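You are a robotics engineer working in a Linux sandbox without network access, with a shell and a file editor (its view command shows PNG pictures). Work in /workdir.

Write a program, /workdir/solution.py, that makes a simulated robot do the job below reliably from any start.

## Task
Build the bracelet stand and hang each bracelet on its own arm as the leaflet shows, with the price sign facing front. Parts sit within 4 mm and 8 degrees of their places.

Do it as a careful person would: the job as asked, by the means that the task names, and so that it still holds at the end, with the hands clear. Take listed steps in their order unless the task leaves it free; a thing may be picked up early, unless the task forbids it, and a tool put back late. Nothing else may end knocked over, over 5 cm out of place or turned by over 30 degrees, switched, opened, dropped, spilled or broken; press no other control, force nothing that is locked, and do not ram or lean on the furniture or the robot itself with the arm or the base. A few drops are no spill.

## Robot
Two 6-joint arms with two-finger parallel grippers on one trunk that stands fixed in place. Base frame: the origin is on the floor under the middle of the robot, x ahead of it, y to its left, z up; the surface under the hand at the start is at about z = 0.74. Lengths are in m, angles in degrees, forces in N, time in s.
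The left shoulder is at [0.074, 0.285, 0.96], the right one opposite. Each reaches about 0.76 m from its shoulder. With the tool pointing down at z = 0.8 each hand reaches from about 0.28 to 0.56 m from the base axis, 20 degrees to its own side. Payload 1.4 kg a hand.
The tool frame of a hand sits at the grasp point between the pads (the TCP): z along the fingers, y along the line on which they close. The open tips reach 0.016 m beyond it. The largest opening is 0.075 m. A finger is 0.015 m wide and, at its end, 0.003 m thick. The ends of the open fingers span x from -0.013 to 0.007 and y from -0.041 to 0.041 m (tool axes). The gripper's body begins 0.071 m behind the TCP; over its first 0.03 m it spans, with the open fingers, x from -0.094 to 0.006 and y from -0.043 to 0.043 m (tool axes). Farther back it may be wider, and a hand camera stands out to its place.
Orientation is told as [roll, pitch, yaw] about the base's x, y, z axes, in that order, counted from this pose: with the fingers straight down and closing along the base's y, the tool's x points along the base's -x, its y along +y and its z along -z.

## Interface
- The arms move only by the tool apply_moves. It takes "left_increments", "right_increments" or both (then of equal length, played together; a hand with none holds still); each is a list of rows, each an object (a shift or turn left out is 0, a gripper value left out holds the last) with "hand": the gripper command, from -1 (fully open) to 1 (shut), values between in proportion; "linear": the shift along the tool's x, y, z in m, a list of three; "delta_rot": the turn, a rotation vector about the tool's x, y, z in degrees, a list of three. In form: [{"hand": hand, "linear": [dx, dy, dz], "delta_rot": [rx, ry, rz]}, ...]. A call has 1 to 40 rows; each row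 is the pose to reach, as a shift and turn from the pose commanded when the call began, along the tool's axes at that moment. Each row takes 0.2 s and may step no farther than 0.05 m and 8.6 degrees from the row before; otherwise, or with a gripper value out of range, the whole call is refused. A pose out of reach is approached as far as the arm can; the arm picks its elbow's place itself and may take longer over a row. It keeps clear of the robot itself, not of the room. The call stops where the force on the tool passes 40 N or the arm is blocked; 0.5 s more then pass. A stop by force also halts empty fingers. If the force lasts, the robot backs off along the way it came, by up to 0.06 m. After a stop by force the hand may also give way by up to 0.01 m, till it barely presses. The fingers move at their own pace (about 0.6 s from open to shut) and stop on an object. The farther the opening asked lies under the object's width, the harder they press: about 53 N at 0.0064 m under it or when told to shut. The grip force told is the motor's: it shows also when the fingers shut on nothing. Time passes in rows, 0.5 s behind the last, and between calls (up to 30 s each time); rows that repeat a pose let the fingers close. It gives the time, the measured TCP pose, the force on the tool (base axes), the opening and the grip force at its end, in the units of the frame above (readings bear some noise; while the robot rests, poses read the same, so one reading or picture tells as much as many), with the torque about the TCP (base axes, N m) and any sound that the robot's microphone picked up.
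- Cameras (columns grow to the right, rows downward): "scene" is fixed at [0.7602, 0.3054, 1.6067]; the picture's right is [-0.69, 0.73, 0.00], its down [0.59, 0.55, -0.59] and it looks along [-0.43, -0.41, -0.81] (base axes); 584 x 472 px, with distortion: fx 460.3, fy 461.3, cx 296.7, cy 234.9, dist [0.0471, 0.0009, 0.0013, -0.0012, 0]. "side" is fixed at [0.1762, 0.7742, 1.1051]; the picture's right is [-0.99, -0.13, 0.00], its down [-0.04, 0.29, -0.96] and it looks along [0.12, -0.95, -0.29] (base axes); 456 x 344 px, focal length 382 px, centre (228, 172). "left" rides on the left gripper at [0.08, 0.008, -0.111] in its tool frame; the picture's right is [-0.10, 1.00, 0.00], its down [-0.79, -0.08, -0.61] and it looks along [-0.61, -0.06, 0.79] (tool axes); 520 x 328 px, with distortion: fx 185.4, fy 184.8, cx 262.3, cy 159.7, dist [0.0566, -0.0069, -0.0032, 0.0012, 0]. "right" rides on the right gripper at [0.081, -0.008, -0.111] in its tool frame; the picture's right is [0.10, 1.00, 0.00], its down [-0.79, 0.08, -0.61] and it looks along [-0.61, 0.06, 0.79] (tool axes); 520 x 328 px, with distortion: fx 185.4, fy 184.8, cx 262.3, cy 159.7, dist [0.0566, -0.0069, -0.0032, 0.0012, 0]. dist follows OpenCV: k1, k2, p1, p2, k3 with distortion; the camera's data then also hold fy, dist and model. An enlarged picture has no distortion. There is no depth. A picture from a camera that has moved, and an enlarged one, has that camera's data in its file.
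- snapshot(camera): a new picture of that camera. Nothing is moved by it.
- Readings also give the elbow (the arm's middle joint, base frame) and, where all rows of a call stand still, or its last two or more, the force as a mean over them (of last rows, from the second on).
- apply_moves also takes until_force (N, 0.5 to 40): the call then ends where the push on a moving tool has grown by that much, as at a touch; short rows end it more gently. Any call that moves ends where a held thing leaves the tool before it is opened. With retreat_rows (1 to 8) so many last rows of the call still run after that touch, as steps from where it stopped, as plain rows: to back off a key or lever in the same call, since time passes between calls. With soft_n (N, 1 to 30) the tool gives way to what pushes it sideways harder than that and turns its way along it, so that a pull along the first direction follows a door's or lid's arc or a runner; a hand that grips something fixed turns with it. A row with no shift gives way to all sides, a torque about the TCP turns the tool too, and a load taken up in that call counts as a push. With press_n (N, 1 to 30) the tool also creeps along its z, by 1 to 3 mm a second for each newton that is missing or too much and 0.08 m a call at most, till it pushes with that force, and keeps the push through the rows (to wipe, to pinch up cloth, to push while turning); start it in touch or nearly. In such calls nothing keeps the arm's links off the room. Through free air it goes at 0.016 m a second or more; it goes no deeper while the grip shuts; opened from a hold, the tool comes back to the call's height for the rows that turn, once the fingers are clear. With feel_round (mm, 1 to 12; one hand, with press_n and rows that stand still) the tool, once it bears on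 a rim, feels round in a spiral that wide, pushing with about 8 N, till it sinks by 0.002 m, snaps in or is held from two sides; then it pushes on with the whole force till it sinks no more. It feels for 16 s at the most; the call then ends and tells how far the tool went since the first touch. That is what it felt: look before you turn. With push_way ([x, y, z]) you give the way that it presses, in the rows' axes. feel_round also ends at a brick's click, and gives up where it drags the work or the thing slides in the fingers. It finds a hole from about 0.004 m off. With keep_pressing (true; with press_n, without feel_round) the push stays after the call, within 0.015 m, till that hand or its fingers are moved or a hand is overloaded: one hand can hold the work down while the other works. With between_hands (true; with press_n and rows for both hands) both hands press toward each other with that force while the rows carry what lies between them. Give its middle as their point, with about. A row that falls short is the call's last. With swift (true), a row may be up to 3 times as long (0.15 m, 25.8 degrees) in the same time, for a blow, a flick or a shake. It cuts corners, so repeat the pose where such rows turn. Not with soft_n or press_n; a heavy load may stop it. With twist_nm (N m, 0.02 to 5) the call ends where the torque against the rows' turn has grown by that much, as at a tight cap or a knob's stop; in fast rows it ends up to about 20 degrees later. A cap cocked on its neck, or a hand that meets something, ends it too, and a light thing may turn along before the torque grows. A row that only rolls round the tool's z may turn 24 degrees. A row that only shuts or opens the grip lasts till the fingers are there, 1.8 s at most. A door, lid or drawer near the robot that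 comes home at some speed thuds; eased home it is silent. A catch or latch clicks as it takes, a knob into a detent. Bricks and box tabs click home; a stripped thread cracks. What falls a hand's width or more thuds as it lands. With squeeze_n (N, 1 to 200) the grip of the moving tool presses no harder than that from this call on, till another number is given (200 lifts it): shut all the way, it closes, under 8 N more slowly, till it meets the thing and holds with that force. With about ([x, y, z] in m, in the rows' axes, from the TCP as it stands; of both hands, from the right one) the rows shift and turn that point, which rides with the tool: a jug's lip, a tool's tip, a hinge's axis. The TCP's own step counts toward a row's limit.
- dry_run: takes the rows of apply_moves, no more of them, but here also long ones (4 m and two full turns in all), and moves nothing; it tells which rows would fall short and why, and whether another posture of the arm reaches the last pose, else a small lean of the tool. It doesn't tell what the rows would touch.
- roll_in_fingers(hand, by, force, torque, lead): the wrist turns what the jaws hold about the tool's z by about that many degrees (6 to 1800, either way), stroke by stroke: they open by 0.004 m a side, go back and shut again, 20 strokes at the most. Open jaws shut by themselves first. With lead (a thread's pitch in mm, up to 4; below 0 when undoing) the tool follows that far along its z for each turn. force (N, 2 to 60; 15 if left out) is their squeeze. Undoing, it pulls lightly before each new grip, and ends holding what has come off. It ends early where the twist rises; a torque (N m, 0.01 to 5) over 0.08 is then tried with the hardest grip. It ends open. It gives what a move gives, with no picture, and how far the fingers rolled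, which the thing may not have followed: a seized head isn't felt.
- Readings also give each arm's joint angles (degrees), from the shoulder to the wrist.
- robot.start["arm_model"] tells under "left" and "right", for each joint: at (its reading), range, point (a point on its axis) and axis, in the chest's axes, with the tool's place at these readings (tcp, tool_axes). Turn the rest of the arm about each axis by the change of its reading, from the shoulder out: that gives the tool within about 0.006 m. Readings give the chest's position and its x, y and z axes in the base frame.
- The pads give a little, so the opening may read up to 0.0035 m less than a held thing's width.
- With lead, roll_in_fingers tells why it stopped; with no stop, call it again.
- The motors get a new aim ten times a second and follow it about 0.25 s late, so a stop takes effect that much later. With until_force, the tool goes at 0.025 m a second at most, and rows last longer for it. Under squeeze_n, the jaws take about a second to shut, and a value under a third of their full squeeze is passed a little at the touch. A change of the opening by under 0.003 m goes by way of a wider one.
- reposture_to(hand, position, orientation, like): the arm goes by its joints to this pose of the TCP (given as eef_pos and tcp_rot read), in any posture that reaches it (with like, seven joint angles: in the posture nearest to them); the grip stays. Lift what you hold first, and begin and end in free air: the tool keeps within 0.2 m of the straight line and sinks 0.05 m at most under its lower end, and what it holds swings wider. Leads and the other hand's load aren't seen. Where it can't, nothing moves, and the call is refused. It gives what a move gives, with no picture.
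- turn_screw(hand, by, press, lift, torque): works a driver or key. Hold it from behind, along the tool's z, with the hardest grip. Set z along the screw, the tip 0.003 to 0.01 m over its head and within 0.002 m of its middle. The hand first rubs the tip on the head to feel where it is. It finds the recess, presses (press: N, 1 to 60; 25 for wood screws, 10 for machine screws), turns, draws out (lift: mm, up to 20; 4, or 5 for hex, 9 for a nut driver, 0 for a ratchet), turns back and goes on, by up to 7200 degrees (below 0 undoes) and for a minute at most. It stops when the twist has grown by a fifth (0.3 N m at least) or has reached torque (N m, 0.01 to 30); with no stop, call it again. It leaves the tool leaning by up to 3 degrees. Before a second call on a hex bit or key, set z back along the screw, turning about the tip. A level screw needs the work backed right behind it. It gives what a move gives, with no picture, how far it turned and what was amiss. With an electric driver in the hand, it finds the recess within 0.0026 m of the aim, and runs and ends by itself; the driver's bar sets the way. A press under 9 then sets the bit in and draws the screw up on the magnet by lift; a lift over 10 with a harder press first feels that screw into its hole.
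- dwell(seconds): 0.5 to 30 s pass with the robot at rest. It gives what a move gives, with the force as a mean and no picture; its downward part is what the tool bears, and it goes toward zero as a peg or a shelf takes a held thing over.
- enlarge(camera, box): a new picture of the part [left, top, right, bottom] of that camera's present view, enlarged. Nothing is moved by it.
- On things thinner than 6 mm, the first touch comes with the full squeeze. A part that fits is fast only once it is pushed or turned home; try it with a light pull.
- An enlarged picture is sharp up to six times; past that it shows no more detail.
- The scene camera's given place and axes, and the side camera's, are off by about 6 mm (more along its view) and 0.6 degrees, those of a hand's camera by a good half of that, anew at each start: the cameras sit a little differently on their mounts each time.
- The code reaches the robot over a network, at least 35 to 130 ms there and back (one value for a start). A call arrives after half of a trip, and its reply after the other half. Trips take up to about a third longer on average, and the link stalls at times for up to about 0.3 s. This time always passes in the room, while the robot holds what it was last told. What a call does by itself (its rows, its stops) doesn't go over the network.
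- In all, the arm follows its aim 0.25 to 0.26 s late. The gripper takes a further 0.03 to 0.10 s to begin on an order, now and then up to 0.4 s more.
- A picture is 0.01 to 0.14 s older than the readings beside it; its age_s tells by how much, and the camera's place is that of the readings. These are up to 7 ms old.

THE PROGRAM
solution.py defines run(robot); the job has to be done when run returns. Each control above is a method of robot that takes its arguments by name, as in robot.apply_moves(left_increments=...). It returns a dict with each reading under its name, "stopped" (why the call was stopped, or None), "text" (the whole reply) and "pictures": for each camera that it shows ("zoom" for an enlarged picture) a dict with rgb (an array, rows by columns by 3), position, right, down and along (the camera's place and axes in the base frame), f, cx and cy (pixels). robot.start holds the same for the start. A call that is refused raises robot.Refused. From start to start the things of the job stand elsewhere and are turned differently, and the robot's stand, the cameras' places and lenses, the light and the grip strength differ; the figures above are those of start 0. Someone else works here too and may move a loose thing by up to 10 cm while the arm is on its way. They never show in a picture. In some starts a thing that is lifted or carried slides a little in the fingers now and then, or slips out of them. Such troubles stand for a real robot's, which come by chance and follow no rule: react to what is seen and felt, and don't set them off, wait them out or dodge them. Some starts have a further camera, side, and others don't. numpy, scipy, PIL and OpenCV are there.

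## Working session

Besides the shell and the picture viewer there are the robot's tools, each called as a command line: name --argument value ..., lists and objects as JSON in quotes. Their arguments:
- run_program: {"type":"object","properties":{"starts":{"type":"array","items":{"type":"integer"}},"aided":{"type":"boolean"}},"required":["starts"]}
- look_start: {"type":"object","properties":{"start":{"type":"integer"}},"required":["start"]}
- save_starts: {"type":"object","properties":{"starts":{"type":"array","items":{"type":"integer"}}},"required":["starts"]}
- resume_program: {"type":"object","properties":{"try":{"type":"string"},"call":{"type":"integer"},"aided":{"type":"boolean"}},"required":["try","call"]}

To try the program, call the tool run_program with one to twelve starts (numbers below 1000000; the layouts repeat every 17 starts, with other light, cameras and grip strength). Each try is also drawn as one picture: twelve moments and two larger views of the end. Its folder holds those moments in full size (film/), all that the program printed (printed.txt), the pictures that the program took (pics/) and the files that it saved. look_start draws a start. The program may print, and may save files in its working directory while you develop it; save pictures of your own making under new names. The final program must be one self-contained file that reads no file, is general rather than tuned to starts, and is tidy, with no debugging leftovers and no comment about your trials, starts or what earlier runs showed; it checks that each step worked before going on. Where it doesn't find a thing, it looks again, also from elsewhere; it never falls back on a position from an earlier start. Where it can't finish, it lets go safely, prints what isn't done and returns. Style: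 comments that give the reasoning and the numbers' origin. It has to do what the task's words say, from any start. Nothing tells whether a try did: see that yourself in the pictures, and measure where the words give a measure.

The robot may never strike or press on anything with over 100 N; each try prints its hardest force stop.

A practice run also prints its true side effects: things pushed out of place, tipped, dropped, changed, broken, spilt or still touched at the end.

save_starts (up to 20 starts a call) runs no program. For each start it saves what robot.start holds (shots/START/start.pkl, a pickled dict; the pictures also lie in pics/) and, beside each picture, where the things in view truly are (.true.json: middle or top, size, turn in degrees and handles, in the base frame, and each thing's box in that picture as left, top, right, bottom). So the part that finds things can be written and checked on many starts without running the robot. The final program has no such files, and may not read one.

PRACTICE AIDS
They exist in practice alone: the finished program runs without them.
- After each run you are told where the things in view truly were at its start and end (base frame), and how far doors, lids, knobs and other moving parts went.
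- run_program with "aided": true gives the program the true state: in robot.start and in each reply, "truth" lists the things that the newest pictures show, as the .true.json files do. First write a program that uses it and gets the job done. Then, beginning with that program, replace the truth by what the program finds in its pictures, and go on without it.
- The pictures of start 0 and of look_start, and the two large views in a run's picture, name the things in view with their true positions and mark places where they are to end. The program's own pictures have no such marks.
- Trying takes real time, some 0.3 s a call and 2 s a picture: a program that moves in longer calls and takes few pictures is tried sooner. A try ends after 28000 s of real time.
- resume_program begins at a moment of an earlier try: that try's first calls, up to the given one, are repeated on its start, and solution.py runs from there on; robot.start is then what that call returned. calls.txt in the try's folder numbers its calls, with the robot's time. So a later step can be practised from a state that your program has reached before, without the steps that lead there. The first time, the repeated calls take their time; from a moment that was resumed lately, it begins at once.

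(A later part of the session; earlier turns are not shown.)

```bash
cd /workdir; cat src/h_skills*
```

```text
# ------------------------------------------------------------------------------------- handling a part

def make_sure(hand, body, face_on=False):
    """Sees a body where it is thought to be, with another camera or from elsewhere if need be."""
    world, spots = hand.world, apply(body.pose, [p for _, p in body.shape.spots])
    face_on |= body.kind in BRACELETS and body.parent in world.arms
    names = [name for name in (hand.name, "scene", hand.other.name) if share_seen(world, name, spots, body) > 0.3]
    best, verdicts = [name for name in names if not (face_on and edge_on(world.cameras[name], body))], []
    for name in best or names * bool(hand.other.held):
        verdicts.append(look(world, name, [body], hull_of(body, 0.025))[body])
        if verdicts[-1]:
            return
    # With both hands at the part there is no looking from elsewhere; it is enough that no view speaks against it.
    if hand.other.held is body and False not in verdicts:
        return
    if not hand.other.held and go_and_see(hand.other, spots, body, across=body.pose[:3, [0, 2]] * face_on):
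        look(world, hand.other.name, [], spots, enlarged=False)
        seen = look(world, hand.other.name, [body], hull_of(body, 0.025))[body]
        hand.other.park()
        if seen:
            return
    raise Missing(body)


def look_round(hand, centre, *bodies):
    """Ties the hand to all that stands about a place, and makes sure of the bodies named."""
    for body, seen in look(hand.world, hand.name, bodies, centre[None], enlarged=False).items():
        if seen is False:
            make_sure(hand, body)


def check_hold(hand):
    """Finds out how the part sits in the fingers, where it may have slid or turned."""
    part = hand.held
    if not hand.grips():
        raise Missing(part, "has slipped out of the fingers")
    # It slides mostly downward, which the hand's own camera may not notice.
    down = np.r_[hand.pose[2, :3] * [0.003, 0, 0.003] @ part.local[:3, :3], 0, 0, 0]
    part.loosen(in_hand(part.local, [0.001, 0.0001, 0.001], [0.2, 1, 0.2]) + np.outer(down, down))
    make_sure(hand, part)


def close_on(hold, part, askew=EYE):
    """Brings a hand to a part that stands somewhere or is held by the other hand, and shuts it there.

    Gives the part's pose in the hand.
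    """
    hand, world = hold.hand, part.world

    def aim(back):
        return part.pose @ askew @ hold.grasp @ at(z=-back)

    hand.travel(aim(BACK), hold.width + 2 * PLAY, short=0.06)
    look_round(hand, part.pose[:3, 3], part)
    hand.travel(aim(BACK))
    for back in (BACK / 2, 0):
        make_sure(hand, part)
        hand.slide(aim(back))
    # The pads set three of the six freedoms right as they shut.
    local = inv(hold.grasp @ from_twist(to_twist(inv(aim(0)) @ hand.pose) * [1, 0, 1, 0, 1, 0]))
    hand.grip(0)
    hand.width = hold.width
    if not (hand.grips() and hold.width - 0.005 < hand.opening < hold.width + 0.004):
        hand.grip(hold.width + 2 * PLAY)
        hand.withdraw(hand.pose @ at(z=-BACK))
        raise Missing(part, "is not between the fingers")
    return local


def grasp(hold, part, askew=EYE):
    local = close_on(hold, part, askew)
    part.put(local, in_hand(local, [0.001, 0.0004, 0.001], [1, 2, 1]), hold.hand)
    part.give = in_hand(local, [0.012, 0.001, 0.012], [1.5, 10, 1.5]) + spread(0, [0, 8 * (part.kind in BRACELETS), 0])
    hold.hand.load(part)


def let_go(hand):
    hand.load(None)
    hand.grip(hand.width + 2 * PLAY)
    hand.withdraw(hand.pose @ at(z=-BACK))


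def back_off(hand):
    """Leaves a tight place the way that is safe there: a part is lifted, other things are let go of."""
    part = hand.held
    if part and not hand.grips():
        part.forget()
        hand.load(None)
    elif part and bar_through(part):
        part.attach(bar_through(part))
        hand.load(None)
    if not hand.held and hand.grips() and hand.grip_force > 10:
        hand.grip(hand.opening + 2 * PLAY)
    if hand.room(hand.angles[None], hand.obstacles())[0] < 0.004 and not (hand.held and part.kind in BRACELETS):
        with suppress(Trouble):
            hand.withdraw(at(z=0.03) @ hand.pose if hand.held else hand.pose @ at(z=-0.03))


def find_socket(bar):
    """Narrows down the side on which a bar that has fallen has its socket, and turns its frame to suit."""
    world = bar.world
    grid = np.array([(x, y, 0) for x in np.linspace(-0.005, 0.005, 4) for y in np.linspace(-0.005, 0.005, 4)])
    samples = np.vstack([grid, rectangle(0.021, 0.023, 0)]) - [0, 0, BAR_HALF]

    def examine(name):
        view = picture(world, name, hull_of(bar))
        seen = fit(view, [bar])[bar]
        things = [(b.shape, inv(view.pose) @ b.pose, 0.001) for b in world.bodies if b is not bar]
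        for side in bar.sockets if seen else ():
            face = inv(view.pose) @ bar.pose @ side
            points = apply(face, samples)
            if len(bar.sockets) > 1 and face[:3, 2] @ points[0] > 0.3 * norm(points[0]) and view.shows(points, things).all():
                u, v = view.pixels(points).round().astype(int).T
                levels = cv2.GaussianBlur(view.rgb, (0, 0), 1)[v, u].sum(1)
                # A plain side varies by a tenth or so; the socket is at most 0.4 times as bright as its rim.
                depth = levels[:16].min() / np.median(levels[16:])
                if not 0.5 < depth < 0.75:
                    bar.sockets = bar.sockets[(gap(bar.sockets, side)[1] < 45) == (depth <= 0.5)]
                print("   side", name, "%.2f" % depth, len(bar.sockets))
        world.remove(view)

    examine("scene")
    for side in sorted(bar.sockets, key=lambda side: (bar.pose @ side)[2, 2]):
        face = bar.pose @ side @ at(z=-0.001)
        for hand in sorted((h for h in world.arms if not h.held), key=lambda h: h.side * (0.1 * face[1, 2] - face[1, 3])):
            if len(bar.sockets) > 1 and (gap(bar.sockets, side)[1] < 45).any() and face[2, 2] < 0.7:
                if not hand.other.held:
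                    hand.other.park()
                if go_and_see(hand, apply(face, samples), across=2 * face[:3, :2]):
                    look_round(hand, face[:3, 3], bar)
                    examine(hand.name)
    bar.reframe(bar.sockets[0])


def comes_along(hand, bearer, seat):
    """Whether the thing that the held part stood in has been lifted with it."""
    world = hand.world
    view, before = picture(world, hand.name), world.snapshot()
    bearer.loosen(spread([0.003, 0.003, 0.015], 2))
    match = Match(view, [bearer], 12)
    risen = (view.pose @ match.moved(0) @ seat - bearer.pose @ seat)[2, 3]
    world.restore(before)
    world.remove(view)
    print("   along %.2f %.1f" % (match.score, risen * 1e3))
    return match.score > 0.6 and risen > 0.014


def pick(hold, part):
    hand, bearer, seat, way = hold.hand, part.parent, part.local, origin(part).way
    hand.other.park()
    grasp(hold, part, inv(part.pose) @ hold.poses[0])
    start = hand.pose
    hand.slide(*[at(*shift) @ start for shift in way], step=0.003)
    # A tenon can wedge in its hole.
    if bearer is not None and part.kind in POSTS and comes_along(hand, bearer, seat):
        hand.slide(start, step=0.002)
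        part.put(seat, spread(0.0005, 1), bearer)
        let_go(hand)
        raise Missing(bearer, "was lifted with the " + part.kind)
    check_hold(hand)


def take_over(hold, part):
    giver = hold.hand.other
    hold.hand.park()
    giver.travel(hold.poses[0] @ inv(part.local))
    check_hold(giver)
    grasp(hold, part)
    let_go(giver)
    check_hold(hold.hand)


def shaken(hand, parent):
    """Any touch may have nudged the stand, bent the arm or turned the part between the pads."""
    hand.held.loosen(in_hand(hand.held.local, [0.0007, 0.0001, 0.0007], [0.1, 0.5, 0.1]))
    parent.root.loosen(resting(parent.root.pose, 0.001, 0.3, 0.01))
    hand.loosen(0.3)


def watch(hand, parent, spot, half, within):
    """Looks at the held part and its parent about a spot, till their gap there is known within so much."""
    world, part, witnesses = hand.world, hand.held, []

    def look_with(name):
        before = part.local
        if share_seen(world, name, cube(spot, half / 2), part, parent) > 0.3:
            if look(world, name, [part, parent], cube(spot, half), shifted=name != hand.name)[part]:
                witnesses.append(world.cameras[name])
            # What the hand's own camera told is void if the part turns out to sit otherwise.
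            if gap(before, part.local)[0] > 0.003 and name != hand.name:
                look_with(hand.name)

    def unseen():
        """Seen by its edge alone, the sign can seem far surer of its place than it is."""
        return part.kind == "sign" and all(edge_on(camera, part) for camera in witnesses)

    def doubt():
        A = adjoint(inv(at(*spot[:3, 3])) @ part.pose)[:3]
        values, vectors = np.linalg.eigh(A @ world.doubt(part, parent) @ A.T * np.outer([1, 1, 0.5], [1, 1, 0.5]))
        return np.sqrt(values[-1]), vectors[:, -1:]

    if not hand.grips() or False in look(world, hand.name, [part, parent], cube(spot, half), shifted=False).values():
        check_hold(hand)
        look_round(hand, spot[:3, 3], parent)
        look_with(hand.name)
    for name in (hand.other.name, "scene"):
        if doubt()[0] > within * 0.7 or unseen():
            look_with(name)
    for _ in range(2):
        across = part.pose[:3, [0, 2]] if unseen() else doubt()[1]
        if (doubt()[0] > within or unseen()) and go_and_see(hand.other, cube(spot, half / 2), part, parent, across=across):
            look_round(hand.other, spot[:3, 3])
            look_with(hand.other.name)
    print("   doubt %.2f" % (doubt()[0] * 1e3))


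def plug(hold, part, joint):
    """Sets the held part into its joint, sees it home and lets go."""
    hand, parent, depth = hold.hand, joint.parent, joint.depth
    part.reframe(inv(hold.poses[-1]) @ joint.pose())
    # Where more than one side of a fallen bar could not be seen, these are tried in turn.
    unsure = len(part.sockets) > 1
    # A degree's turn moves the ends of the sign by all of its slot's play.
    half, askew = (0.04, 0.4) if part.kind == "sign" else (0.02, 1.0)

    def aim(height, shift=(0, 0), yaw=0):
        return joint.pose(height) @ at(*shift) @ rz(yaw) @ inv(part.local)

    def tip():
        return (part.local @ joint.tip)[:3, 3]

    def offset():
        return apply(inv(joint.pose() @ joint.tip) @ hand.pose, [tip()])[0]

    def poised(shift, askew):
        return hand.poised(aim(depth - joint.lead_in, shift), tip(), HOVER + joint.lead_in, askew)

    def wiggle(target, goal):
        """Circles about a target under a light, growing push, till the part is down to a goal height.

        The circling keeps the joints from sticking, so that the hole can lead the part. The arm skids off
        what it presses on, so each round is shifted by what the last one missed.
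        """
        middle = target
        for count in range(7):
            if offset()[2] > goal:
                height = min(offset()[2], depth) - 0.001
                circle = [aim(height, middle + 0.0014 * rz(a)[:2, 0], 2 * askew * rz(a)[1, 0]) for a in range(45, 720, 60)]
                hand.slide(*circle, aim(height, middle), press=0.6 + 0.3 * count, point=joint.mouth[:3, 3])
                middle = np.clip(middle + 0.7 * (target - offset()[:2]), -0.006, 0.006)
                print("   wiggled", offset() * 1e3)
        return offset()[2] <= goal

    def enter(shift):
        shaken(hand, parent)
        for _ in range(2):
            watch(hand, parent, joint.mouth @ at(z=HOVER / 2), half, 0.0005)
            print("   offset", offset() * 1e3)
            if hand.line_up(lambda: poised(shift, askew), askew) < 0.5:
                break
        hand.lower(tip(), offset()[2] - depth + 0.005)
        print("   lowered", offset() * 1e3)
        return wiggle(shift, depth - 0.0035)

    def sink():
        for _ in range(2):
            for newtons in (0, 4, 8):
                if offset()[2] > 0.001:
                    hand.slide(aim(-0.002, offset()[:2] / 2), step=0.002, press=newtons, point=joint.mouth[:3, 3])
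                    print("   pushed", newtons, offset() * 1e3)
            shaken(hand, parent)
            watch(hand, parent, joint.mouth, half, 0.001)
            print("   offset", offset() * 1e3)
            if offset()[2] < 0.0025:
                return True
            wiggle(offset()[:2] / 2, offset()[2] - 0.002)
        return False

    hand.other.park()
    hand.travel(aim(depth + HOVER + 0.004), short=0.05)
    check_hold(hand)
    look_round(hand, joint.mouth[:3, 3], parent, part)
    # The soft wrist lets a blocked part skid away from it but not toward it, so the aim is a little short.
    strut = apply(inv(joint.mouth), [links(hand.side, hand.reach(aim(depth)))[4][:3, 3]])[0]
    short = joint.lead_in / 3 * np.clip(5 * strut[:2] / max(strut[2], 0.01), -1, 1)
    hand.travel(at(z=0.002) @ forward(hand.side, poised(short, 0)))
    for attempt in range(2 if unsure else 6):
        # Should the sight be a little off, later tries scatter round the aim.
        if enter(short + RANDOM.normal(0, 0.0002 * attempt, 2)) and sink():
            break
        hand.slide(aim(depth + 0.003, offset()[:2]), aim(depth + HOVER), step=0.002)
        part.loosen(in_hand(part.local, [0.002, 0.0003, 0.002], [0.3, 2, 0.3]))
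        check_hold(hand)
    else:
        if unsure:
            part.sockets = part.sockets[1:]
            part.reframe(part.sockets[0])
        elif part.kind == "bar":
            part.sockets = SIDES_OF_BAR
        raise Trouble(f"the {part.kind} does not enter its joint")
    joint.take(part)
    part.sockets = EYE[None]
    let_go(hand)
    make_sure(hand, part, face_on=part.kind == "sign")


def hang(hold, part, peg):
    """Threads the held bracelet onto its bar, unless it is on already, and lets go."""
    hand, bar = hold.hand, peg.parent
    local, way = inv(bar.pose) @ hold.poses[-1], peg.site(part).way

    def aim(shift):
        return at(*shift) @ bar.pose @ local @ inv(part.local)

    def miss():
        """How far the ring is from where it is to be let go, in the bar's axes."""
        return (inv(bar.pose) @ part.pose - local)[:3, 3]

    print("   twist %.0f lean %.0f" % (np.degrees(np.arctan(local[1, 1] / local[0, 1])), np.degrees(np.arcsin(local[2, 1]))))
    if not bar_through(part):
        hand.other.park()
        hand.travel(aim(way[-1]), short=0.05)
        check_hold(hand)
        look_round(hand, bar.pose[:3, 3], bar, part)
        hand.travel(aim(way[-1]))
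        look_round(hand, bar.pose[:3, 3], bar, part)
        check_hold(hand)
        shaken(hand, bar)
        watch(hand, bar, bar.pose @ at(np.sign(local[0, 3]) * 0.09), 0.05, 0.0012)
    hand.slide(*[aim(shift) for shift in way[::-1]])
    shaken(hand, bar)
    watch(hand, bar, part.pose, 0.055, 0.0015)
    print("   threaded", miss() * 1e3)
    if norm(miss() - way[0]) > 0.013:
        hand.withdraw(at(*way[-1] - way[0]) @ hand.pose)
        raise Missing(part, "bracelet has not slipped onto its bar")
    for count in range(5):
        if not count or abs(miss()[0]) > 0.0007:
            hand.slide(aim([0, 0, 0]), step=0.002)
            print("   placed", miss() * 1e3)
    part.reframe(min(part.shape.turns, key=lambda T: gap(peg.seat, local @ T)[1]))
    peg.take(part)
    let_go(hand)
    look_round(hand, bar.pose[:3, 3], bar)
    make_sure(hand, part)


def set_down(hand):
    """Puts the held part on a free patch of the table."""
    part, world = hand.held, hand.world
    with suppress(Trouble):
        check_hold(hand)
    obstacles, balls, n = hand.obstacles(), part.shape.balls, 1500
    spots = RANDOM.dirichlet(np.full(len(world.ground), 0.05), n) @ world.ground + RANDOM.normal(0, 0.01, (n, 2))
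    # A bar lies as well on any of its sides.
    rests = chain(part.shape.rests, SIDES_OF_BAR if part.kind == "bar" else EYE)
    # Where the fingers would meet the table, it may be let go up to a centimetre over it.
    poses = chain(at(*spots.T, TABLE + choice([0.002, 0.006, 0.01], n)) @ rz(uniform(-180, 180, n)), rests)
    room = clearance(apply(poses, balls[:, :3]), balls[:, 3], obstacles, 0, 0.05)
    # It must lie safely, so the freer it is and the lower its middle, the better.
    costs = 100 * (apply(poses, [part.shape.middle])[:, 0, 2] - TABLE - room)
    free, turns = room > 0.008, part.shape.turns[::len(part.shape.turns) // 8 + 1]
    site = Site(chain(poses[free], turns), [(0, 0, 0.03)], np.repeat(costs[free], len(turns)))
    holds = best_holds(hand, [site], inv(part.local)[None], np.array([hand.width]), np.zeros(1), obstacles, 1.5)
    if not holds:
        raise Trouble(f"no place to set the {part.kind} down")
    pose = holds[0].poses[0]
    hand.travel(at(z=0.03) @ pose @ inv(part.local))
    look_round(hand, pose[:3, 3])
    hand.slide(pose @ inv(part.local))
    part.put(at(z=TABLE - apply(pose, part.shape.corners)[:, 2].min()) @ pose, resting(pose, 0.005, 6))
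    let_go(hand)


def drag(post, shift):
    """Shifts the stand over the table by a post that stands in it."""
    world, base, obstacles = post.world, post.parent, scenery(post)
    grasps, widths, costs = post.shape.grasps(3000)
    # Held low, the post levers least in its hole.
    costs += 30 * (apply(post.pose, grasps[:, :3, 3])[:, 2] - TABLE)
    holds = [h for hand in world.arms for h in best_holds(hand, [Site(post.pose, [shift])], grasps, widths, costs, obstacles)[:1]]
    if not holds:
        raise Trouble("no grasp to shift the stand by")
    hold = min(holds, key=lambda h: h.cost)
    hand, way = hold.hand, shift / norm(shift)
    hand.other.park()
    close_on(hold, post)
    start, before = hand.pose, base.pose
    # The soft arm would trail by 5 mm for each newton of the stand's friction, so it is told to pull as well.
    with suppress(Trouble):
        for newtons in range(4, 13):
            if (hand.pose - start)[:3, 3] @ way < norm(shift) - 0.005:
                hand.slide(at(*shift) @ start, step=0.002, press=newtons, point=start[:3, 3], way=way)
    turn = hand.pose @ inv(start)
    moved = at(*hand.pose[:2, 3]) @ rz(np.degrees(np.arctan2(turn[1, 0], turn[0, 0]))) @ at(*-start[:2, 3]) @ before
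    base.put(moved, resting(moved, 0.005, 4))
    let_go(hand)
    look_round(hand, post.pose[:3, 3], base, post)
```

```bash
cd /workdir; cat src/i_job*; cat dev/t63.py dev/t60.py dev/pk.py
```

```text
# -------------------------------------------------------------------------------------------- the job

# Views that between them cover the table, for the left hand: x, y, z, yaw, tilt. They differ widely in
# posture, which lets the filter tell the joints' errors from the things' places.
SURVEY = [(0.30, 0.40, 1.02, 10, 8), (0.40, 0.30, 1.03, 0, 20), (0.30, 0.30, 1.01, -90, 0),
          (0.30, 0.08, 1.0, -90, 0), (0.30, 0.12, 1.02, -25, 8), (0.27, 0.25, 1.01, -40, -3)]

# Large and tall things are sought first; what they account for is no evidence for the rest.
THINGS = ["base", "rack", "tall post", "medium post", *FIXTURES, "bar 1", "bar 2", "bar 3", *BRACELETS, "sign",
          "short post", "cone"]


class Job:
    def __init__(self, robot):
        self.world = World(robot)
        self.hands = self.world.arms
        self.things = {name: Body(self.world, name.rstrip(" 123")) for name in THINGS}
        self.slots = {self.things[colour]: Body(self.world, "slot") for colour in BRACELETS}
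        # The parts that have been handled, with the goals where they may be found.
        self.handled, self.touch_ups, self.inspected = {}, Counter(), set()
        self.known, self.first_views, self.surveyed, self.roomy, self.home = {}, {}, False, False, None

    def prepare(self):
        """Ties each hand's camera to its fingers and clears the view."""
        world = self.world
        for hand in self.hands:
            x, y, _ = hand.pose[:3, 3]
            hand.drive(hand.between(hand.angles, hand.reach(tool(x - 0.02, y, 1.02, 0, 6)), 0.02)[1:], grip=FULL_OPEN)
            view = picture(world, hand.name, cube(hand.pose, (0.01, 0.05, 0.018)))
            match = Match(view, [Fingertip(hand, 1), Fingertip(hand, -1)], 6, 0.8)
            if match.score > 0.55:
                match.commit()
            world.remove(view)
            hand.park()

    def keep_view(self, hand, points=None):
        view = picture(self.world, hand.name, points)
        view.attach(None)
        return view

    def pair(self, view, key):
        """Keeps a view of the first survey, or pairs a later one with it, which shows what has come to lie there."""
        if not self.surveyed:
            self.first_views[key] = view
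        elif key in self.first_views and gap(view.pose, self.first_views[key].pose)[0] < 0.02:
            view.earlier = self.first_views[key]
        return view

    def survey(self, elsewhere):
        """Pictures of the whole table from the free hands, from the same places as at first or from others."""
        views = []
        for hand in self.hands:
            hand.park()
        for hand in (hand for hand in self.hands if not hand.held):
            hand.grip(0.004)
            for k, place in enumerate(SURVEY):
                x, y, z, yaw, tilt = RANDOM.normal(place, elsewhere * np.array([0.02, 0.04, 0, 15, 4]))
                pose = tool(x, y * hand.side, z, yaw * hand.side, tilt)
                if (hand, k) in self.first_views and not elsewhere:
                    pose = self.first_views[hand, k].pose @ inv(self.world.cameras[hand.name].local)
                # A view that the stand is in the way of is raised.
                q = inverse(hand.side, at(z=np.array([0, 0.015, 0.03, 0.06])) @ pose).clip(LOW + hand.bias, HIGH + hand.bias)
                for posture in q[hand.room(q, hand.obstacles()) > 0.02][:1]:
                    with suppress(Trouble):
                        hand.travel(forward(hand.side, posture))
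                        views.append(self.pair(self.keep_view(hand), (hand, k)))
            hand.park()
        if self.surveyed:
            views.append(self.pair(picture(self.world, "scene"), "scene"))
        return views + [self.keep_view(hand) for hand in self.hands if hand.held]

    def stands(self, body, views):
        """Whether nothing in the views speaks against where a body is thought to be."""
        if body.lost:
            return False
        # A post that bears a bar is hard to see, but cannot have moved without it.
        if body.kind in FIXTURES or body.parent in self.hands or body.kind in POSTS and body.bears:
            return True
        before = self.world.snapshot()
        if confirm(body, views, unseen=1) > 0.7:
            return True
        self.world.restore(before)
        return False

    def guesses(self, body, views, trust):
        """Where a body may be; its present place gets a bonus of trust."""
        if body.parent in self.hands:
            guesses = guesses_in_hand(body, next(view for view in views if view.name == body.parent.name))
            return [(guesses[0][0] + trust, body.local, body.give / 4, body.parent)] + guesses
        evidence, goal = Evidence(views, WORK_AREA, body), self.handled.get(body)
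        guesses = guesses_for(body, evidence, self.surveyed)
        for guess in goal.guesses()[::-1] if goal else ():
            guesses.insert(0, (evidence.score(body.shape, goal.parent.pose @ guess[0]) + 0.2, *guess))
        if not body.lost:
            guesses.insert(0, (evidence.score(body.shape, body.pose) + trust, body.local, body.give / 4, body.parent))
        return guesses

    def seek(self, body, views, trust):
        """Puts a body where the views make it likeliest; tells whether they bear that out well."""
        before, give = self.known[body]
        support = best_guess(body, views, self.guesses(body, views, trust), *((12, 10) if body.kind == "base" else (4, 3)))
        stayed = gap(before, body.pose)[0] < 0.008 and not body.lost
        if stayed:
            body.give = give
        if self.surveyed and body.kind == "bar" and not body.parent and (not stayed or gap(before, body.pose)[1] > 30):
            body.sockets = SIDES_OF_BAR
        T = body.pose
        if body in self.slots and abs(T[2, 3] - TABLE - body.shape.rests[0, 2, 3]) < 0.005:
            # A bracelet that stands upright is in a slot of a holder.
            self.slots[body].local = at(T[0, 3], T[1, 3], TABLE) @ rz(np.degrees(np.arctan2(-T[0, 1], T[1, 1])))
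        print("   seek", body.kind, "%.2f" % support, body.pose[:3, 3] * 1e3, stayed)
        found = support > (0.55 if stayed or body.kind in FIXTURES else 0.73)
        if found and not self.surveyed and body.kind not in FIXTURES:
            self.world.ground.append(T[:2, 3])
        return found

    def look_closer(self, body, views, trust):
        """Looks at the likeliest places of a body in turn, enlarged and then from near by, till one is borne out."""
        visited = []
        while len(visited) < 4 and len(views) < 30:
            poses = [pose if parent is None else parent.pose @ pose for _, pose, _, parent in self.guesses(body, views, 0)]
            poses = [body.pose] * (not body.lost) + poses
            poses = [pose for pose in poses if all(gap(pose, place)[0] > 0.05 for place in visited)] + poses
            if not poses:
                return
            visited.append(poses[0])
            spots = apply(poses[0], [p for _, p in body.shape.spots])
            if self.surveyed and share_seen(self.world, "scene", spots, body) > 0.5:
                views.append(picture(self.world, "scene", cube(at(*spots.mean(0)), (0.11, 0.11, 0))))
                fit(views[-1], [], neighbours(self.world, spots.mean(0), body))
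                if self.seek(body, views, trust):
                    return
            for hand in sorted((h for h in self.hands if not h.held), key=lambda h: -h.side * spots[0, 1]):
                hand.other.park()
                if go_and_see(hand, spots, body, across=poses[0][:3, [0, 2]] * (body.kind == "sign"), floor=TABLE + 0.1):
                    views.append(self.keep_view(hand))
                    fit(views[-1], [], neighbours(self.world, spots.mean(0), body))
                    if self.seek(body, views, trust):
                        return
                    break

    def take_stock(self, suspect=None, elsewhere=False):
        """Finds all things, or those again that are no longer where they were."""
        world, doubtful = self.world, []
        self.first_views = {key: view for key, view in self.first_views.items() if view.layout}
        for view in [view for view in world.views if not view.layout]:
            world.remove(view)
        views = self.survey(elsewhere)
        self.known = {body: (body.pose, body.give) for body in self.things.values()}
        for name, body in self.things.items():
            if bar_through(body):
                # A hand may have brushed it, which only a close look tells.
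                self.inspected.add(body)
                doubtful.append((body, views, 0))
            elif body is suspect or not self.stands(body, views):
                # Small things have look-alikes in the clutter, so it takes more to believe that they have moved.
                trust = 0.4 if body is not suspect and body.shape.draw else 0.1
                found = self.seek(body, views, trust)
                if not found and name in FIXTURES:
                    # In a wrong place it would hide the things that really are there.
                    body.forget()
                elif not found:
                    doubtful.append((body, views, trust))
            if name == "medium post" and not self.surveyed:
                # The large things, now known, tie the fixed camera to the hands.
                views.append(self.pair(picture(world, "scene"), "scene"))
                match = Match(views[-1], [b for b in world.bodies if not b.lost] or [body], 8)
                if match.score > 0.6:
                    match.commit()
        for doubt in doubtful:
            self.look_closer(*doubt)
        for view in views:
            if view in self.first_views.values():
                view.layout = {body: inv(view.pose) @ body.pose for body in world.bodies}
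            else:
                world.remove(view)
        self.surveyed = True

    def steps(self):
        """The leaflet's steps as (part, goal); within a step the place farthest from the robot comes first."""
        things, base = self.things, self.things["base"]
        posts = sorted(POSTS, key=lambda name: -(base.pose @ at(y=POSTS[name][1]))[0, 3])
        # The bars are alike. The farthest suits the farthest post, as the hand must lean for both.
        bars = sorted((things[f"bar {k}"] for k in "123"), key=lambda bar: (bar.parent not in self.hands, -bar.pose[0, 3]))
        mounted = {bar.parent.kind: bar for bar in bars if isinstance(bar.parent, Body)}
        loose = [bar for bar in bars if bar not in mounted.values()]
        bars = {name: mounted.get(name) or loose.pop(0) for name in posts}
        rings = sorted(BRACELETS, key=lambda c: (BRACELETS[c][0] != "tall post", posts.index(BRACELETS[c][0])))
        return ([(things[name], Joint(base, at(0, POSTS[name][1], BASE_TOP - TENON), TENON, 0.0015)) for name in posts]
                + [(bars[name], Joint(things[name], at(z=POSTS[name][0] - TENON + BAR_HALF), TENON, 0.0015, at(z=-BAR_HALF)))
                   for name in posts]
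                + [(things["cone"], Joint(base, at(*CONE_HOLE, BASE_TOP - 0.012), 0.012, 0.001)),
                   (things["sign"], Joint(base, at(*SIGN_SLOT, BASE_TOP - SIGN_DEPTH), SIGN_DEPTH, 0.0005))]
                # A bracelet swings when it is let go, so only a later look can tell that it hangs askew.
                + [(things[c], Peg(bars[BRACELETS[c][0]], BRACELETS[c][1], things[c] in self.inspected)) for c in rings])

    def undone(self):
        """The steps still to be done. Setting a bracelet right may upset others, so it comes last and twice at most."""
        steps = [(part, goal, bar_through(part) is goal.parent) for part, goal in self.steps() if not goal.holds(part)]
        return ([(part, goal) for part, goal, hangs in steps if not hangs]
                + [(part, goal) for part, goal, hangs in steps if hangs and self.touch_ups[part] < 2])

    def hardship(self, shift):
        """What placing the cone and the sign, at the very front, would cost were the stand shifted so."""
        world, base = self.world, self.things["base"]
        before, total = world.snapshot(), 0
        base.local = at(*shift) @ base.local
        for part, goal in self.undone():
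            if part.kind in ("cone", "sign"):
                site, grasps, obstacles = goal.site(part), part.shape.grasps(3000), scenery(part)
                total += min((h.cost for hand in self.hands for h in best_holds(hand, [site], *grasps, obstacles)), default=20)
            goal.take(part)
        world.restore(before)
        return total

    def make_room(self):
        """Shifts the stand where it stands too near the robot or too far; it must stay within 5 cm."""
        base, now = self.things["base"], self.hardship([0, 0, 0])
        self.home = base.pose if self.home is None else self.home
        print("   hardship", now)
        if now > 7:
            rim = apply(base.pose, line(at(y=-0.13), at(y=0.13), 0.02)[:, None, :3, 3] + [(x, 0, 0.013) for x in (-0.1, 0, 0.1)])
            others = [(b.shape, b.pose) for b in self.world.bodies if b.root is not base]
            shifts = apply(rz(around(90)), [(0.04, 0, 0)])[:, 0] + (self.home - base.pose)[:3, 3]
            shifts = [shift for shift in shifts if clearance(rim + shift, 0, others).min() > 0.003]
            costs = [self.hardship(shift) for shift in shifts]
            print("   hardship", shifts, costs)
            if costs and min(costs) < now - 3:
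                drag(self.things["medium post"], shifts[np.argmin(costs)])
        self.roomy = True

    def deliver(self, part, goal):
        if part.lost or goal.parent.lost:
            raise Missing(part if part.lost else goal.parent, "has not been found")
        self.touch_ups[part] += bool(bar_through(part))
        self.inspected.discard(part)
        for hand in self.hands:
            if hand.held not in (None, part):
                set_down(hand)
        for _ in range(6):
            if len(part.sockets) > 1:
                find_socket(part)
            holds = plan(part, goal)
            if part.parent not in self.hands:
                pick(holds[0], part)
                self.handled[part] = goal
            elif len(holds) > 1:
                take_over(holds[1], part)
            elif not holds:
                set_down(part.parent)
            else:
                return (plug if isinstance(goal, Joint) else hang)(holds[0], part, goal)
        raise Trouble(f"the {part.kind} finds no hold that suits its place")

    def recover(self, trouble, failures):
        """Brings the hands and the knowledge of the scene back into order."""
        for hand in self.hands:
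            back_off(hand)
        if isinstance(trouble, Missing):
            self.take_stock(trouble.body, failures % 3 == 0)
        elif failures > 1 or any(part.lost for part, _ in self.steps()):
            self.take_stock(next((part for part, _ in self.undone()[:1] if part.parent not in self.hands), None), failures % 3 == 0)
        # A hold that has failed three times is given up for a new one.
        for hand in self.hands:
            if hand.held and hand.held.kind != "sign" and failures % 3 == 0:
                with suppress(Trouble):
                    set_down(hand)

    def work(self):
        """Goes through the steps till a last survey finds them all done, or till eight tries in a row fail."""
        trouble, failures = None, 0
        for _ in range(50):
            try:
                if trouble:
                    self.recover(trouble, failures)
                if not self.surveyed:
                    self.prepare()
                if not (self.surveyed and self.undone()):
                    self.take_stock()
                if not self.undone():
                    return
                if not self.roomy and self.undone()[0][0].kind not in POSTS:
                    self.make_room()
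                self.deliver(*self.undone()[0])
                trouble, failures = None, 0
            # A fit or a plan that breaks down in its numbers is a failed try like any other.
            except (Trouble, ArithmeticError, LookupError, ValueError) as error:
                print("Trying again:", error)
                trouble, failures = error, failures + 1
                if failures == 8:
                    return

    def leave(self):
        """Puts down what is still held and takes the hands clear, with three tries for each."""
        for hand in self.hands * 3:
            with suppress(Trouble):
                back_off(hand)
                if hand.held:
                    set_down(hand)
                hand.park()


def run(robot):
    job = Job(robot)
    job.work()
    job.leave()
    undone = [part.kind + " bracelet" * (part.kind in BRACELETS) for part, goal in job.steps() if not goal.holds(part)]
    print("Not in place: " + ", ".join(undone) if undone else "The stand is built and the bracelets hang on it.")
from pk import *
import time
job,*m=ck(sys.argv[1],int(sys.argv[2])); part,goal=job.undone()[0]; W=job.world
print(part.kind,part.pose[:3,3]*1e3,[h.bias for h in W.arms])
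obstacles=scenery(part); here=origin(part); there=goal.site(part); G=part.shape.grasps(20000)
for slack in (0,4):
  for h in W.arms:
    for name,s in (('here',[here]),('there',[there]),('both',[here,there])):
        f=best_holds(h,s,*G,obstacles,slack); f0=best_holds(h,s,*G,[],slack)
        print(slack,h.name,name,len(f),['%.1f'%x.cost for x in f[:3]],'free',len(f0),['%.1f'%x.cost for x in f0[:3]], *[inverse(h.side,g[0].poses[0]@g[0].grasp) for g in (f,f0) if g])
from pk import *
import time
for run,n in [a.split(':') for a in sys.argv[1:]]:
    job,*m=ck(run,int(n)); part,goal=job.undone()[0]; W=job.world
    if len(m)>1 and m[1] is not None: part,goal=next(s for s in job.undone() if s[0] is m[1])
    print(run,n,m[:1],part.kind,part.pose[:3,3]*1e3,part.pose[:3,2]*100); t=time.time()
    try:
        H=plan(part,goal); print('   ',[(h.hand.name,round(h.cost,1),len(h.poses)) for h in H],'roll %.0f'%gap(part.pose,H[0].poses[0])[1],'%.0fs'%(time.time()-t))
        h=H[0]; q=inverse(h.hand.side,h.poses[0]@h.grasp); print('    room',h.hand.room(q[None],scenery(part),h.width+2*PLAY)*1e3,'headroom',headroom(q))
    except Trouble as e: print('   ',e)
import sys,io,zlib,pickle,glob,types
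src=open('/workdir/dev/sol.py').read()+open('/workdir/dev/harness.py').read()
exec(compile(src,'sol','exec'),globals())
DEV['robot']=None
def load(run,n):
    DEV['dir']=glob.glob(f'/workdir/runs/{run}*')[0]
    return Loader(io.BytesIO(zlib.decompress(open(glob.glob(f'/workdir/runs/{run}*/dbg/{n:03d}.pk')[0],'rb').read()))).load()
def ck(run,n): return restore(glob.glob(f'/workdir/runs/{run}*/ck{n}.pkl')[0])
```

```bash
cd /workdir; sed -n 95,225p src/a_geometry.py; cat runs/041_start150/log.txt | tail -30 | cut -c1-220; cat runs/041_start150/printed.txt | tail -5
```

```text
def from_twist(v):
    T = at(*v[:3])
    T[:3, :3] = cv2.Rodrigues(np.array(v[3:], float))[0]
    return T


def to_twist(T):
    return np.r_[T[:3, 3], Rotation.from_matrix(T[:3, :3]).as_rotvec()]


def adjoint(T):
    """Carries a twist from the axes of T into those of its parent."""
    A = np.zeros((6, 6))
    A[:3, :3] = A[3:, 3:] = T[:3, :3]
    A[:3, 3:] = np.cross(T[:3, 3], T[:3, :3].T).T
    return A


def gap(A, B):
    """Distance and angle between two poses."""
    cos = ((A[..., :3, :3] * B[..., :3, :3]).sum((-1, -2)) - 1) / 2
    return norm(A[..., :3, 3] - B[..., :3, 3], axis=-1), np.degrees(np.arccos(np.clip(cos, -1, 1)))


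def line(A, B, step):
    """Poses along the straight way from A (left out) to B."""
    v = to_twist(inv(A) @ B)
    n = int(max(norm(v[:3]), 0.2 * norm(v[3:])) / step) + 1
    return np.array([A @ from_twist(v * i / n) for i in range(1, n + 1)])


def spread(shift, degrees):
    """Covariance of a twist; each argument is one standard deviation or three."""
    return np.diag(np.r_[shift * np.ones(3), np.radians(degrees) * np.ones(3)] ** 2)


DOWN = ry(180)


def tool(x, y, z, yaw=0.0, tilt=0.0):
    """Tool pose with the fingers tilted from straight down toward the heading yaw."""
    return at(x, y, z) @ rz(yaw) @ ry(-np.asarray(tilt)) @ DOWN


# ----------------------------------------------------------------------------------------- kinematics
# Link lengths and ranges are those of robot.start["arm_model"]. The joints are yaw, shoulder, elbow,
# wrist pitch, wrist swing and roll, counted alike for both arms.

SIDES = {"left": 1, "right": -1}
UPPER_ARM, FOREARM, FOREARM_BEND = 0.264, np.hypot(0.245, 0.06), np.degrees(np.arctan2(0.06, 0.245))
WRIST, TCP = 0.074, np.array([0.044, 0.0, 0.1663])
# The ends of the ranges are kept 3 degrees off, the elbow from its stretched position and the swing from
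# the wrist's singular one.
LOW = np.array([-115, -86, 27, -85, -76, -115.0])
HIGH = np.array([115, 115, 172, 85, 76, 115.0])
# How much farther the motors may be aimed.
LEEWAY = np.array([20, 1.5, 10, 2.5, 10, 2.5])
JOINT_AXES = np.array([[0, 0, 1], [0, 1, 0], [0, 1, 0], [0, 1, 0], [-1, 0, 0], [0, 0, -1.0]])


def links(side, q):
    """The frames behind each of the six joints, and the tool's."""
    q = np.moveaxis(q, -1, 0)
    frames = [at(0.06, 0.3 * side, 0.96) @ rz(q[0])]
    for step in (at(0.02) @ ry(q[1]), at(z=UPPER_ARM) @ ry(q[2] - 90), at(0.245, 0, 0.06) @ ry(q[3] - 90),
                 at(z=-WRIST) @ rx(-q[4]), rz(-q[5]), DOWN @ at(*TCP)):
        frames.append(frames[-1] @ step)
    return frames


def forward(side, q):
    return links(side, q)[-1]


def inverse(side, T):
    """Joint angles for tool poses; NaN where a pose is too far."""
    R = T[..., :3, :3]
    w = T[..., :3, 3] - R @ TCP - [0.06, 0.3 * side, 0.96]
    yaw = np.arctan2(w[..., 1], w[..., 0])
    outward = np.stack([np.cos(yaw), np.sin(yaw), 0 * yaw], -1)
    across = np.stack([-np.sin(yaw), np.cos(yaw), 0 * yaw], -1)
    tilt = np.arctan2((R[..., 2] * outward).sum(-1), -R[..., 2, 2])
    swing = -np.arcsin(np.clip((R[..., 2] * across).sum(-1), -1, 1))
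    roll = np.arctan2((R[..., 0] * across).sum(-1), (R[..., 1] * across).sum(-1))
    r = np.hypot(w[..., 0], w[..., 1]) - 0.02 - WRIST * np.sin(tilt)
    h = w[..., 2] + WRIST * np.cos(tilt)
    cos = (r * r + h * h - UPPER_ARM ** 2 - FOREARM ** 2) / (2 * UPPER_ARM * FOREARM)
    bend = np.arccos(np.where(abs(cos) <= 1, cos, np.nan))
    shoulder = np.arctan2(r, h) - np.arctan2(FOREARM * np.sin(bend), UPPER_ARM + FOREARM * cos)
    elbow = bend + np.radians(FOREARM_BEND)
    return np.degrees(np.stack([yaw, shoulder, elbow, np.pi - tilt - shoulder - elbow, swing, roll], -1))


def jacobian(side, q):
    """Twists of the six joints in the base frame, per radian, as columns."""
    frames = np.array(links(side, q)[:6])
    axes = (frames[:, :3, :3] @ JOINT_AXES[..., None])[..., 0]
    return np.c_[np.cross(frames[:, :3, 3], axes), axes].T


# Balls (x, y, z, radius) that fill the arm, by link. The sizes were measured in pictures of the robot.
ARM_BALLS = {
    1: [(0, 0, z, 0.042) for z in (0.07, 0.12, 0.17, 0.22)],
    2: [(0, 0, 0, 0.048), (0.05, 0, 0.05, 0.042), (0.1, 0, 0.06, 0.038), (0.15, 0, 0.06, 0.038),
        (0.2, 0, 0.06, 0.038), (0.245, 0, 0.06, 0.044), (0.065, 0, 0.014, 0.036), (0.125, 0, 0.03, 0.034),
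        (0.185, 0, 0.045, 0.034)],
    3: [(0.04, 0, -0.03, 0.04), (0.05, 0, -0.074, 0.034), (0.078, 0, -0.074, 0.036), (0, 0, -0.074, 0.034)],
    6: [(-0.044, 0, -0.11, 0.033), (-0.044, 0, -0.14, 0.033), (-0.08, 0, -0.098, 0.02),  # motors
        (0.088, 0, -0.121, 0.027), (0.05, 0, -0.126, 0.014), (0.025, 0, -0.128, 0.013),  # camera and its rod
        (0.0, 0, -0.13, 0.013)]
       + [(x, y, -0.077, 0.016) for x in (-0.082, -0.057, -0.032, -0.007) for y in (-0.03, 0, 0.03)]
       + [(x, 0, -0.066, 0.011) for x in (-0.036, -0.02, -0.004)],
}
# A finger is a triangular plate that thickens toward its root; y counts outward from its pad.
FINGER_BALLS = np.array([(x, y, z, r) for z, y, r, xs in (
    (0.0135, 0.001, 0.0027, (-0.002, 0.0045)), (0.007, 0.002, 0.004, (-0.009, -0.003, 0.0032)),
    (-0.001, 0.004, 0.005, (-0.016, -0.007, 0.002)), (-0.011, 0.007, 0.007, (-0.024, -0.012, 0.0)),
    (-0.024, 0.010, 0.0095, (-0.038, -0.02, -0.003)), (-0.04, 0.014, 0.012, (-0.062, -0.044, -0.025, -0.006)),
    (-0.06, 0.02, 0.017, (-0.047, -0.028, -0.009)), (-0.056, 0.014, 0.013, (-0.091, -0.07))) for x in xs])
RADII = np.r_[[b[3] for balls in ARM_BALLS.values() for b in balls], FINGER_BALLS[:, 3], FINGER_BALLS[:, 3]]
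FINGERS = slice(-2 * len(FINGER_BALLS), None)
HAND = slice(FINGERS.start - len(ARM_BALLS[6]), None)
PALM = slice(HAND.start, FINGERS.start)
FULL_OPEN = 0.075


def arm_balls(side, q, opening):
    frames = links(side, q)
    fingers = [apply(frames[6] @ at(y=s * opening / 2), FINGER_BALLS[:, :3] * [1, s, 1]) for s in (1, -1)]
    return np.concatenate([apply(frames[k], np.array(b)[:, :3]) for k, b in ARM_BALLS.items()] + fingers, -2)
  >> 375 dry_run ['every row is in reach']
survey dump 393 paired 13 of 13
   seek sign 0.92 [ 641.9 -170.   753.4] True
checkpoint 393 t 954.2
Trying again: the sign has no grasp that brings it to its place
RECOVER 393 the sign has no grasp that brings it to its place
checkpoint 393 t 954.2
survey dump 422 paired 13 of 13
   seek sign 0.89 [ 642.  -169.8  753.4] True
checkpoint 422 t 1032.4
Trying again: the sign has no grasp that brings it to its place
RECOVER 422 the sign has no grasp that brings it to its place
checkpoint 422 t 1032.4
  >> 430 dry_run ['every row is in reach']
  >> 443 dry_run ['every row is in reach']
  >> 450 dry_run ['every row is in reach']
survey dump 454 paired 2 of 13
   seek sign 0.93 [ 642.1 -169.9  753.2] True
checkpoint 454 t 1113.8
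Trying again: the sign has no grasp that brings it to its place
RECOVER 454 the sign has no grasp that brings it to its place
checkpoint 454 t 1113.8
  >> 466 dry_run ['every row is in reach']
survey dump 484 paired 13 of 13
   seek sign 0.91 [ 642.  -169.7  753.3] True
checkpoint 484 t 1192.3
Trying again: the sign has no grasp that brings it to its place
Not in place: sign, pink bracelet, blue bracelet, black bracelet, green bracelet, orange bracelet, red bracelet
truth: BAD sign [229.4 314.3  -2. ] 0 pin 322/-20! blu 397/-15! bla 213/-15! gre 243/-20! ora 264/-20! red 398/-15!
tall:39 medium:30 short:37 bar:30 bar:28 bar:31 cone:34 [c265 p89 the sign has no grasp that brings it to its place] [c299 p89 the sign has no grasp that brings it to its place] [c329 p89 the sign has no grasp that bring
truth: BAD sign [229.4 314.3  -2. ] 0 pin 322/-20! blu 397/-15! bla 213/-15! gre 243/-20! ora 264/-20! red 398/-15!
tall:39 medium:30 short:37 bar:30 bar:28 bar:31 cone:34 [c265 p89 the sign has no grasp that brings it to its place] [c299 p89 the sign has no grasp that brings it to its place] [c329 p89 the sign has no grasp that brings it to its place] [c363 p89 the sign has no grasp that brings it to its place] [c393 p89 the sign has no grasp that brings it to its place] [c422 p89 the sign has no grasp that brings it to its place] [c454 p89 the sign has no grasp that brings it to its place] | calls 484 cpu 68 real 1474
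```

```bash
cd /workdir; grep -n "class Sign" -A75 src/b_shapes.py | head -130; cat dev/harness.py
```

```text
# ======================================================================= development only
import os, pickle, time, json, io, zlib
np.set_printoptions(precision=1, suppress=True, linewidth=200)
DEV = dict(calls=0, pics=0, log=[], t=0, draw=True)
MM = np.array([1e3] * 3 + [57.3] * 3)
def sig(world, a, b): return np.sqrt(abs(np.diag(world.doubt(a, b)))) * MM
def overlay(view, bodies, z=1):
    W = view.world; im = cv2.resize(view.rgb, None, fx=z, fy=z, interpolation=cv2.INTER_CUBIC); C = inv(view.pose)
    for b, col in zip(bodies, [(0, 255, 255), (255, 255, 0)] * 20):
        P, u, n = view.trace(b.shape, C @ b.pose, [(o.shape, C @ o.pose, -2e-4) for o in W.bodies if o is not b], b.kind != 'fingertip')
        for x, y in (u + .5) * z - .5: cv2.circle(im, (int(round(x * 16)), int(round(y * 16))), 10, col, -1, cv2.LINE_AA, 4)
    return im
_fit = fit
def fit(view, bodies, extras=(), shifted=True):
    before = [inv(view.pose) @ b.pose for b in bodies]
    state = io.BytesIO(); Saver(state).dump((view, bodies, extras, shifted))
    v = _fit(view, bodies, extras, shifted); DEV['pics'] += 1
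    os.makedirs('dbg', exist_ok=True)
    if False in v.values(): open(f"dbg/{DEV['pics']:03d}.pk", 'wb').write(zlib.compress(state.getvalue(), 1))
    print(f"  p{DEV['pics']} c{DEV['calls']} {view.name} f{view.f:.0f}", '; '.join(f"{b.kind} {v[b]} %.2f/%.2f/%d" % view.matched.get(b, (0, 0, 0)) + " moved %.1f/%.1f" % tuple(np.array(gap(T, inv(view.pose) @ b.pose)) * [1e3, 1]) for b, T in zip(bodies, before)), '+%d/%d' % (sum(b in view.matched for b in extras), len(extras)) if extras else '')
    os.makedirs('dbg', exist_ok=True); im = overlay(view, [*bodies, *extras]); cv2.putText(im, f"p{DEV['pics']} {view.name}", (4, 14), 0, .5, (255, 255, 255), 1)
    cv2.imwrite(f"dbg/{DEV['pics']:03d}.jpg", im[..., ::-1], [1, 90])
    return v
_call = World.call
def call(self, control, **a):
    r = _call(self, control, **a); DEV['calls'] += 1; DEV['reply'] = r; DEV['t'] = r.get('t', DEV['t'])
    extra = [l for l in r['text'].split('\n') if not l.startswith(('t:', 'left_', 'right_', 'chest', 'left joints', 'right joints'))]
    if extra and control != 'enlarge': print('  >>', DEV['calls'], control, extra)
    return r
World.call = call
def traced(name):
    f = globals()[name]
    def g(*a, **k):
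        print(f"{name} c{DEV['calls']} t{DEV['t']:.0f} cpu{time.process_time():.0f}", *[x.kind if isinstance(x, Body) else x.name if isinstance(x, Hand) else '%s cost %.1f at %s' % (x.hand.name, x.cost, inv(x.grasp)[:3, 3] * 1e3) for x in a if isinstance(x, (Body, Hand, Hold))])
        return f(*a, **k)
    globals()[name] = g
for n in 'pick take_over plug hang go_and_see set_down drag find_socket'.split(): traced(n)
_slide = Hand.slide
def slide(self, *poses, **k):
    _slide(self, *poses, **k)
    P = self.held.local if self.held else EYE
    print(f"  slide c{DEV['calls']} miss", ((self.pose @ P)[:3, 3] - (poses[-1] @ P)[:3, 3]) * 1e3, '%.1f deg' % gap(self.pose, poses[-1])[1], 'Fz %.0f' % self.wrench[2], 'w %.1f' % (self.opening * 1e3), 'kg %.2f' % self.friction.trim[12] if self.held else '')
Hand.slide = slide
View.__getstate__ = lambda self: {k: v for k, v in vars(self).items() if k not in ('paints', 'clear', 'ground', 'changes')}
class Saver(pickle.Pickler):
    def persistent_id(self, o):
        if isinstance(o, np.ndarray) and o.dtype == np.uint8 and o.ndim == 3:
            k = 'arr/%x.png' % zlib.crc32(np.ascontiguousarray(o[::7]).tobytes()); os.makedirs('arr', exist_ok=True)
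            if not os.path.exists(k): cv2.imwrite(k, o, [cv2.IMWRITE_PNG_COMPRESSION, 1])
            return k
        if isinstance(o, Shape): return next(k for k, s in SHAPES.items() if s is o)
        if o is DEV.get('robot') and o is not None: return 'ROBOT'
        if isinstance(o, type) and o.__module__ == Hand.__module__: return 'class:' + o.__name__
class Loader(pickle.Unpickler):
    def persistent_load(self, k): return cv2.imread(DEV.get('dir', '.') + '/' + k) if k.startswith('arr/') else DEV['robot'] if k == 'ROBOT' else globals()[k[6:]] if k.startswith('class:') else SHAPES[k]
def checkpoint(job, *more):
    with open(f"ck{DEV['calls']}.pkl", 'wb') as f: Saver(f).dump((job, more, DEV['calls'], DEV['pics']))
    print('checkpoint', DEV['calls'], 't', DEV['t'])
def restore(path):
    DEV['dir'] = os.path.dirname(path)
    job, more, DEV['calls'], DEV['pics'] = Loader(open(path, 'rb')).load()
    return (job, *more)
import sys
class Tee:
    """keeps the long log in a file, so that the tool's reply stays short"""
    def __init__(self): self.f = open('log.txt', 'w', buffering=1)
    def write(self, s): self.f.write(s)
    def flush(self): pass
def say(*a): print(*a); print(*a, file=sys.__stdout__)
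_call3 = World.call
def call3(self, control, **a):
    r = _call3(self, control, **a); T = r.get('truth')
    if T:
        T = T['things'] if isinstance(T, dict) else T; last = DEV.setdefault('last', {}); held = [h.held.kind.split()[0] for h in self.arms if h.held]
        for t in T:
            n = t['name']
            if ' bar' in n or 'holder' in n: continue
            now = np.r_[np.array(t['centre']) * 1e3, t['yaw']]; d = now - last.get(n, now); d[3] = (d[3] + 90) % 180 - 90
            if any(k in n for k in held): last.pop(n, None); continue
            if n not in last or norm(d[:3]) > 2.5 or abs(d[3]) > 2.5 and 'cone' not in n:
                if n in last: print('  TRUTH', DEV['calls'], n, d)
                last[n] = now
    return r
World.call = call3

_survey = Job.survey
def survey(self, *a):
    DEV['truths'] = []; views = _survey(self, *a)
    if self.surveyed:
        T = {(t['name'], tuple(np.round(t['centre'], 2))): t for t in DEV['truths']}
        with open(f"sv{DEV['calls']}.pkl", 'wb') as f: Saver(f).dump((self, (views, DEV.get('suspect'), list(T.values())), DEV['calls'], DEV['pics']))
        print('survey dump', DEV['calls'], 'paired', sum(v.earlier is not None for v in views), 'of', len(views))
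    return views
Job.survey = survey
_stock = Job.take_stock
def stock(self, suspect=None, *a):
    DEV['suspect'] = suspect; _stock(self, suspect, *a)
Job.take_stock = stock
_call5 = World.call
def call5(self, control, **a):
    r = _call5(self, control, **a); T = r.get('truth')
    if T: DEV.setdefault('truths', []).extend(T['things'] if isinstance(T, dict) else T)
    return r
World.call = call5
```

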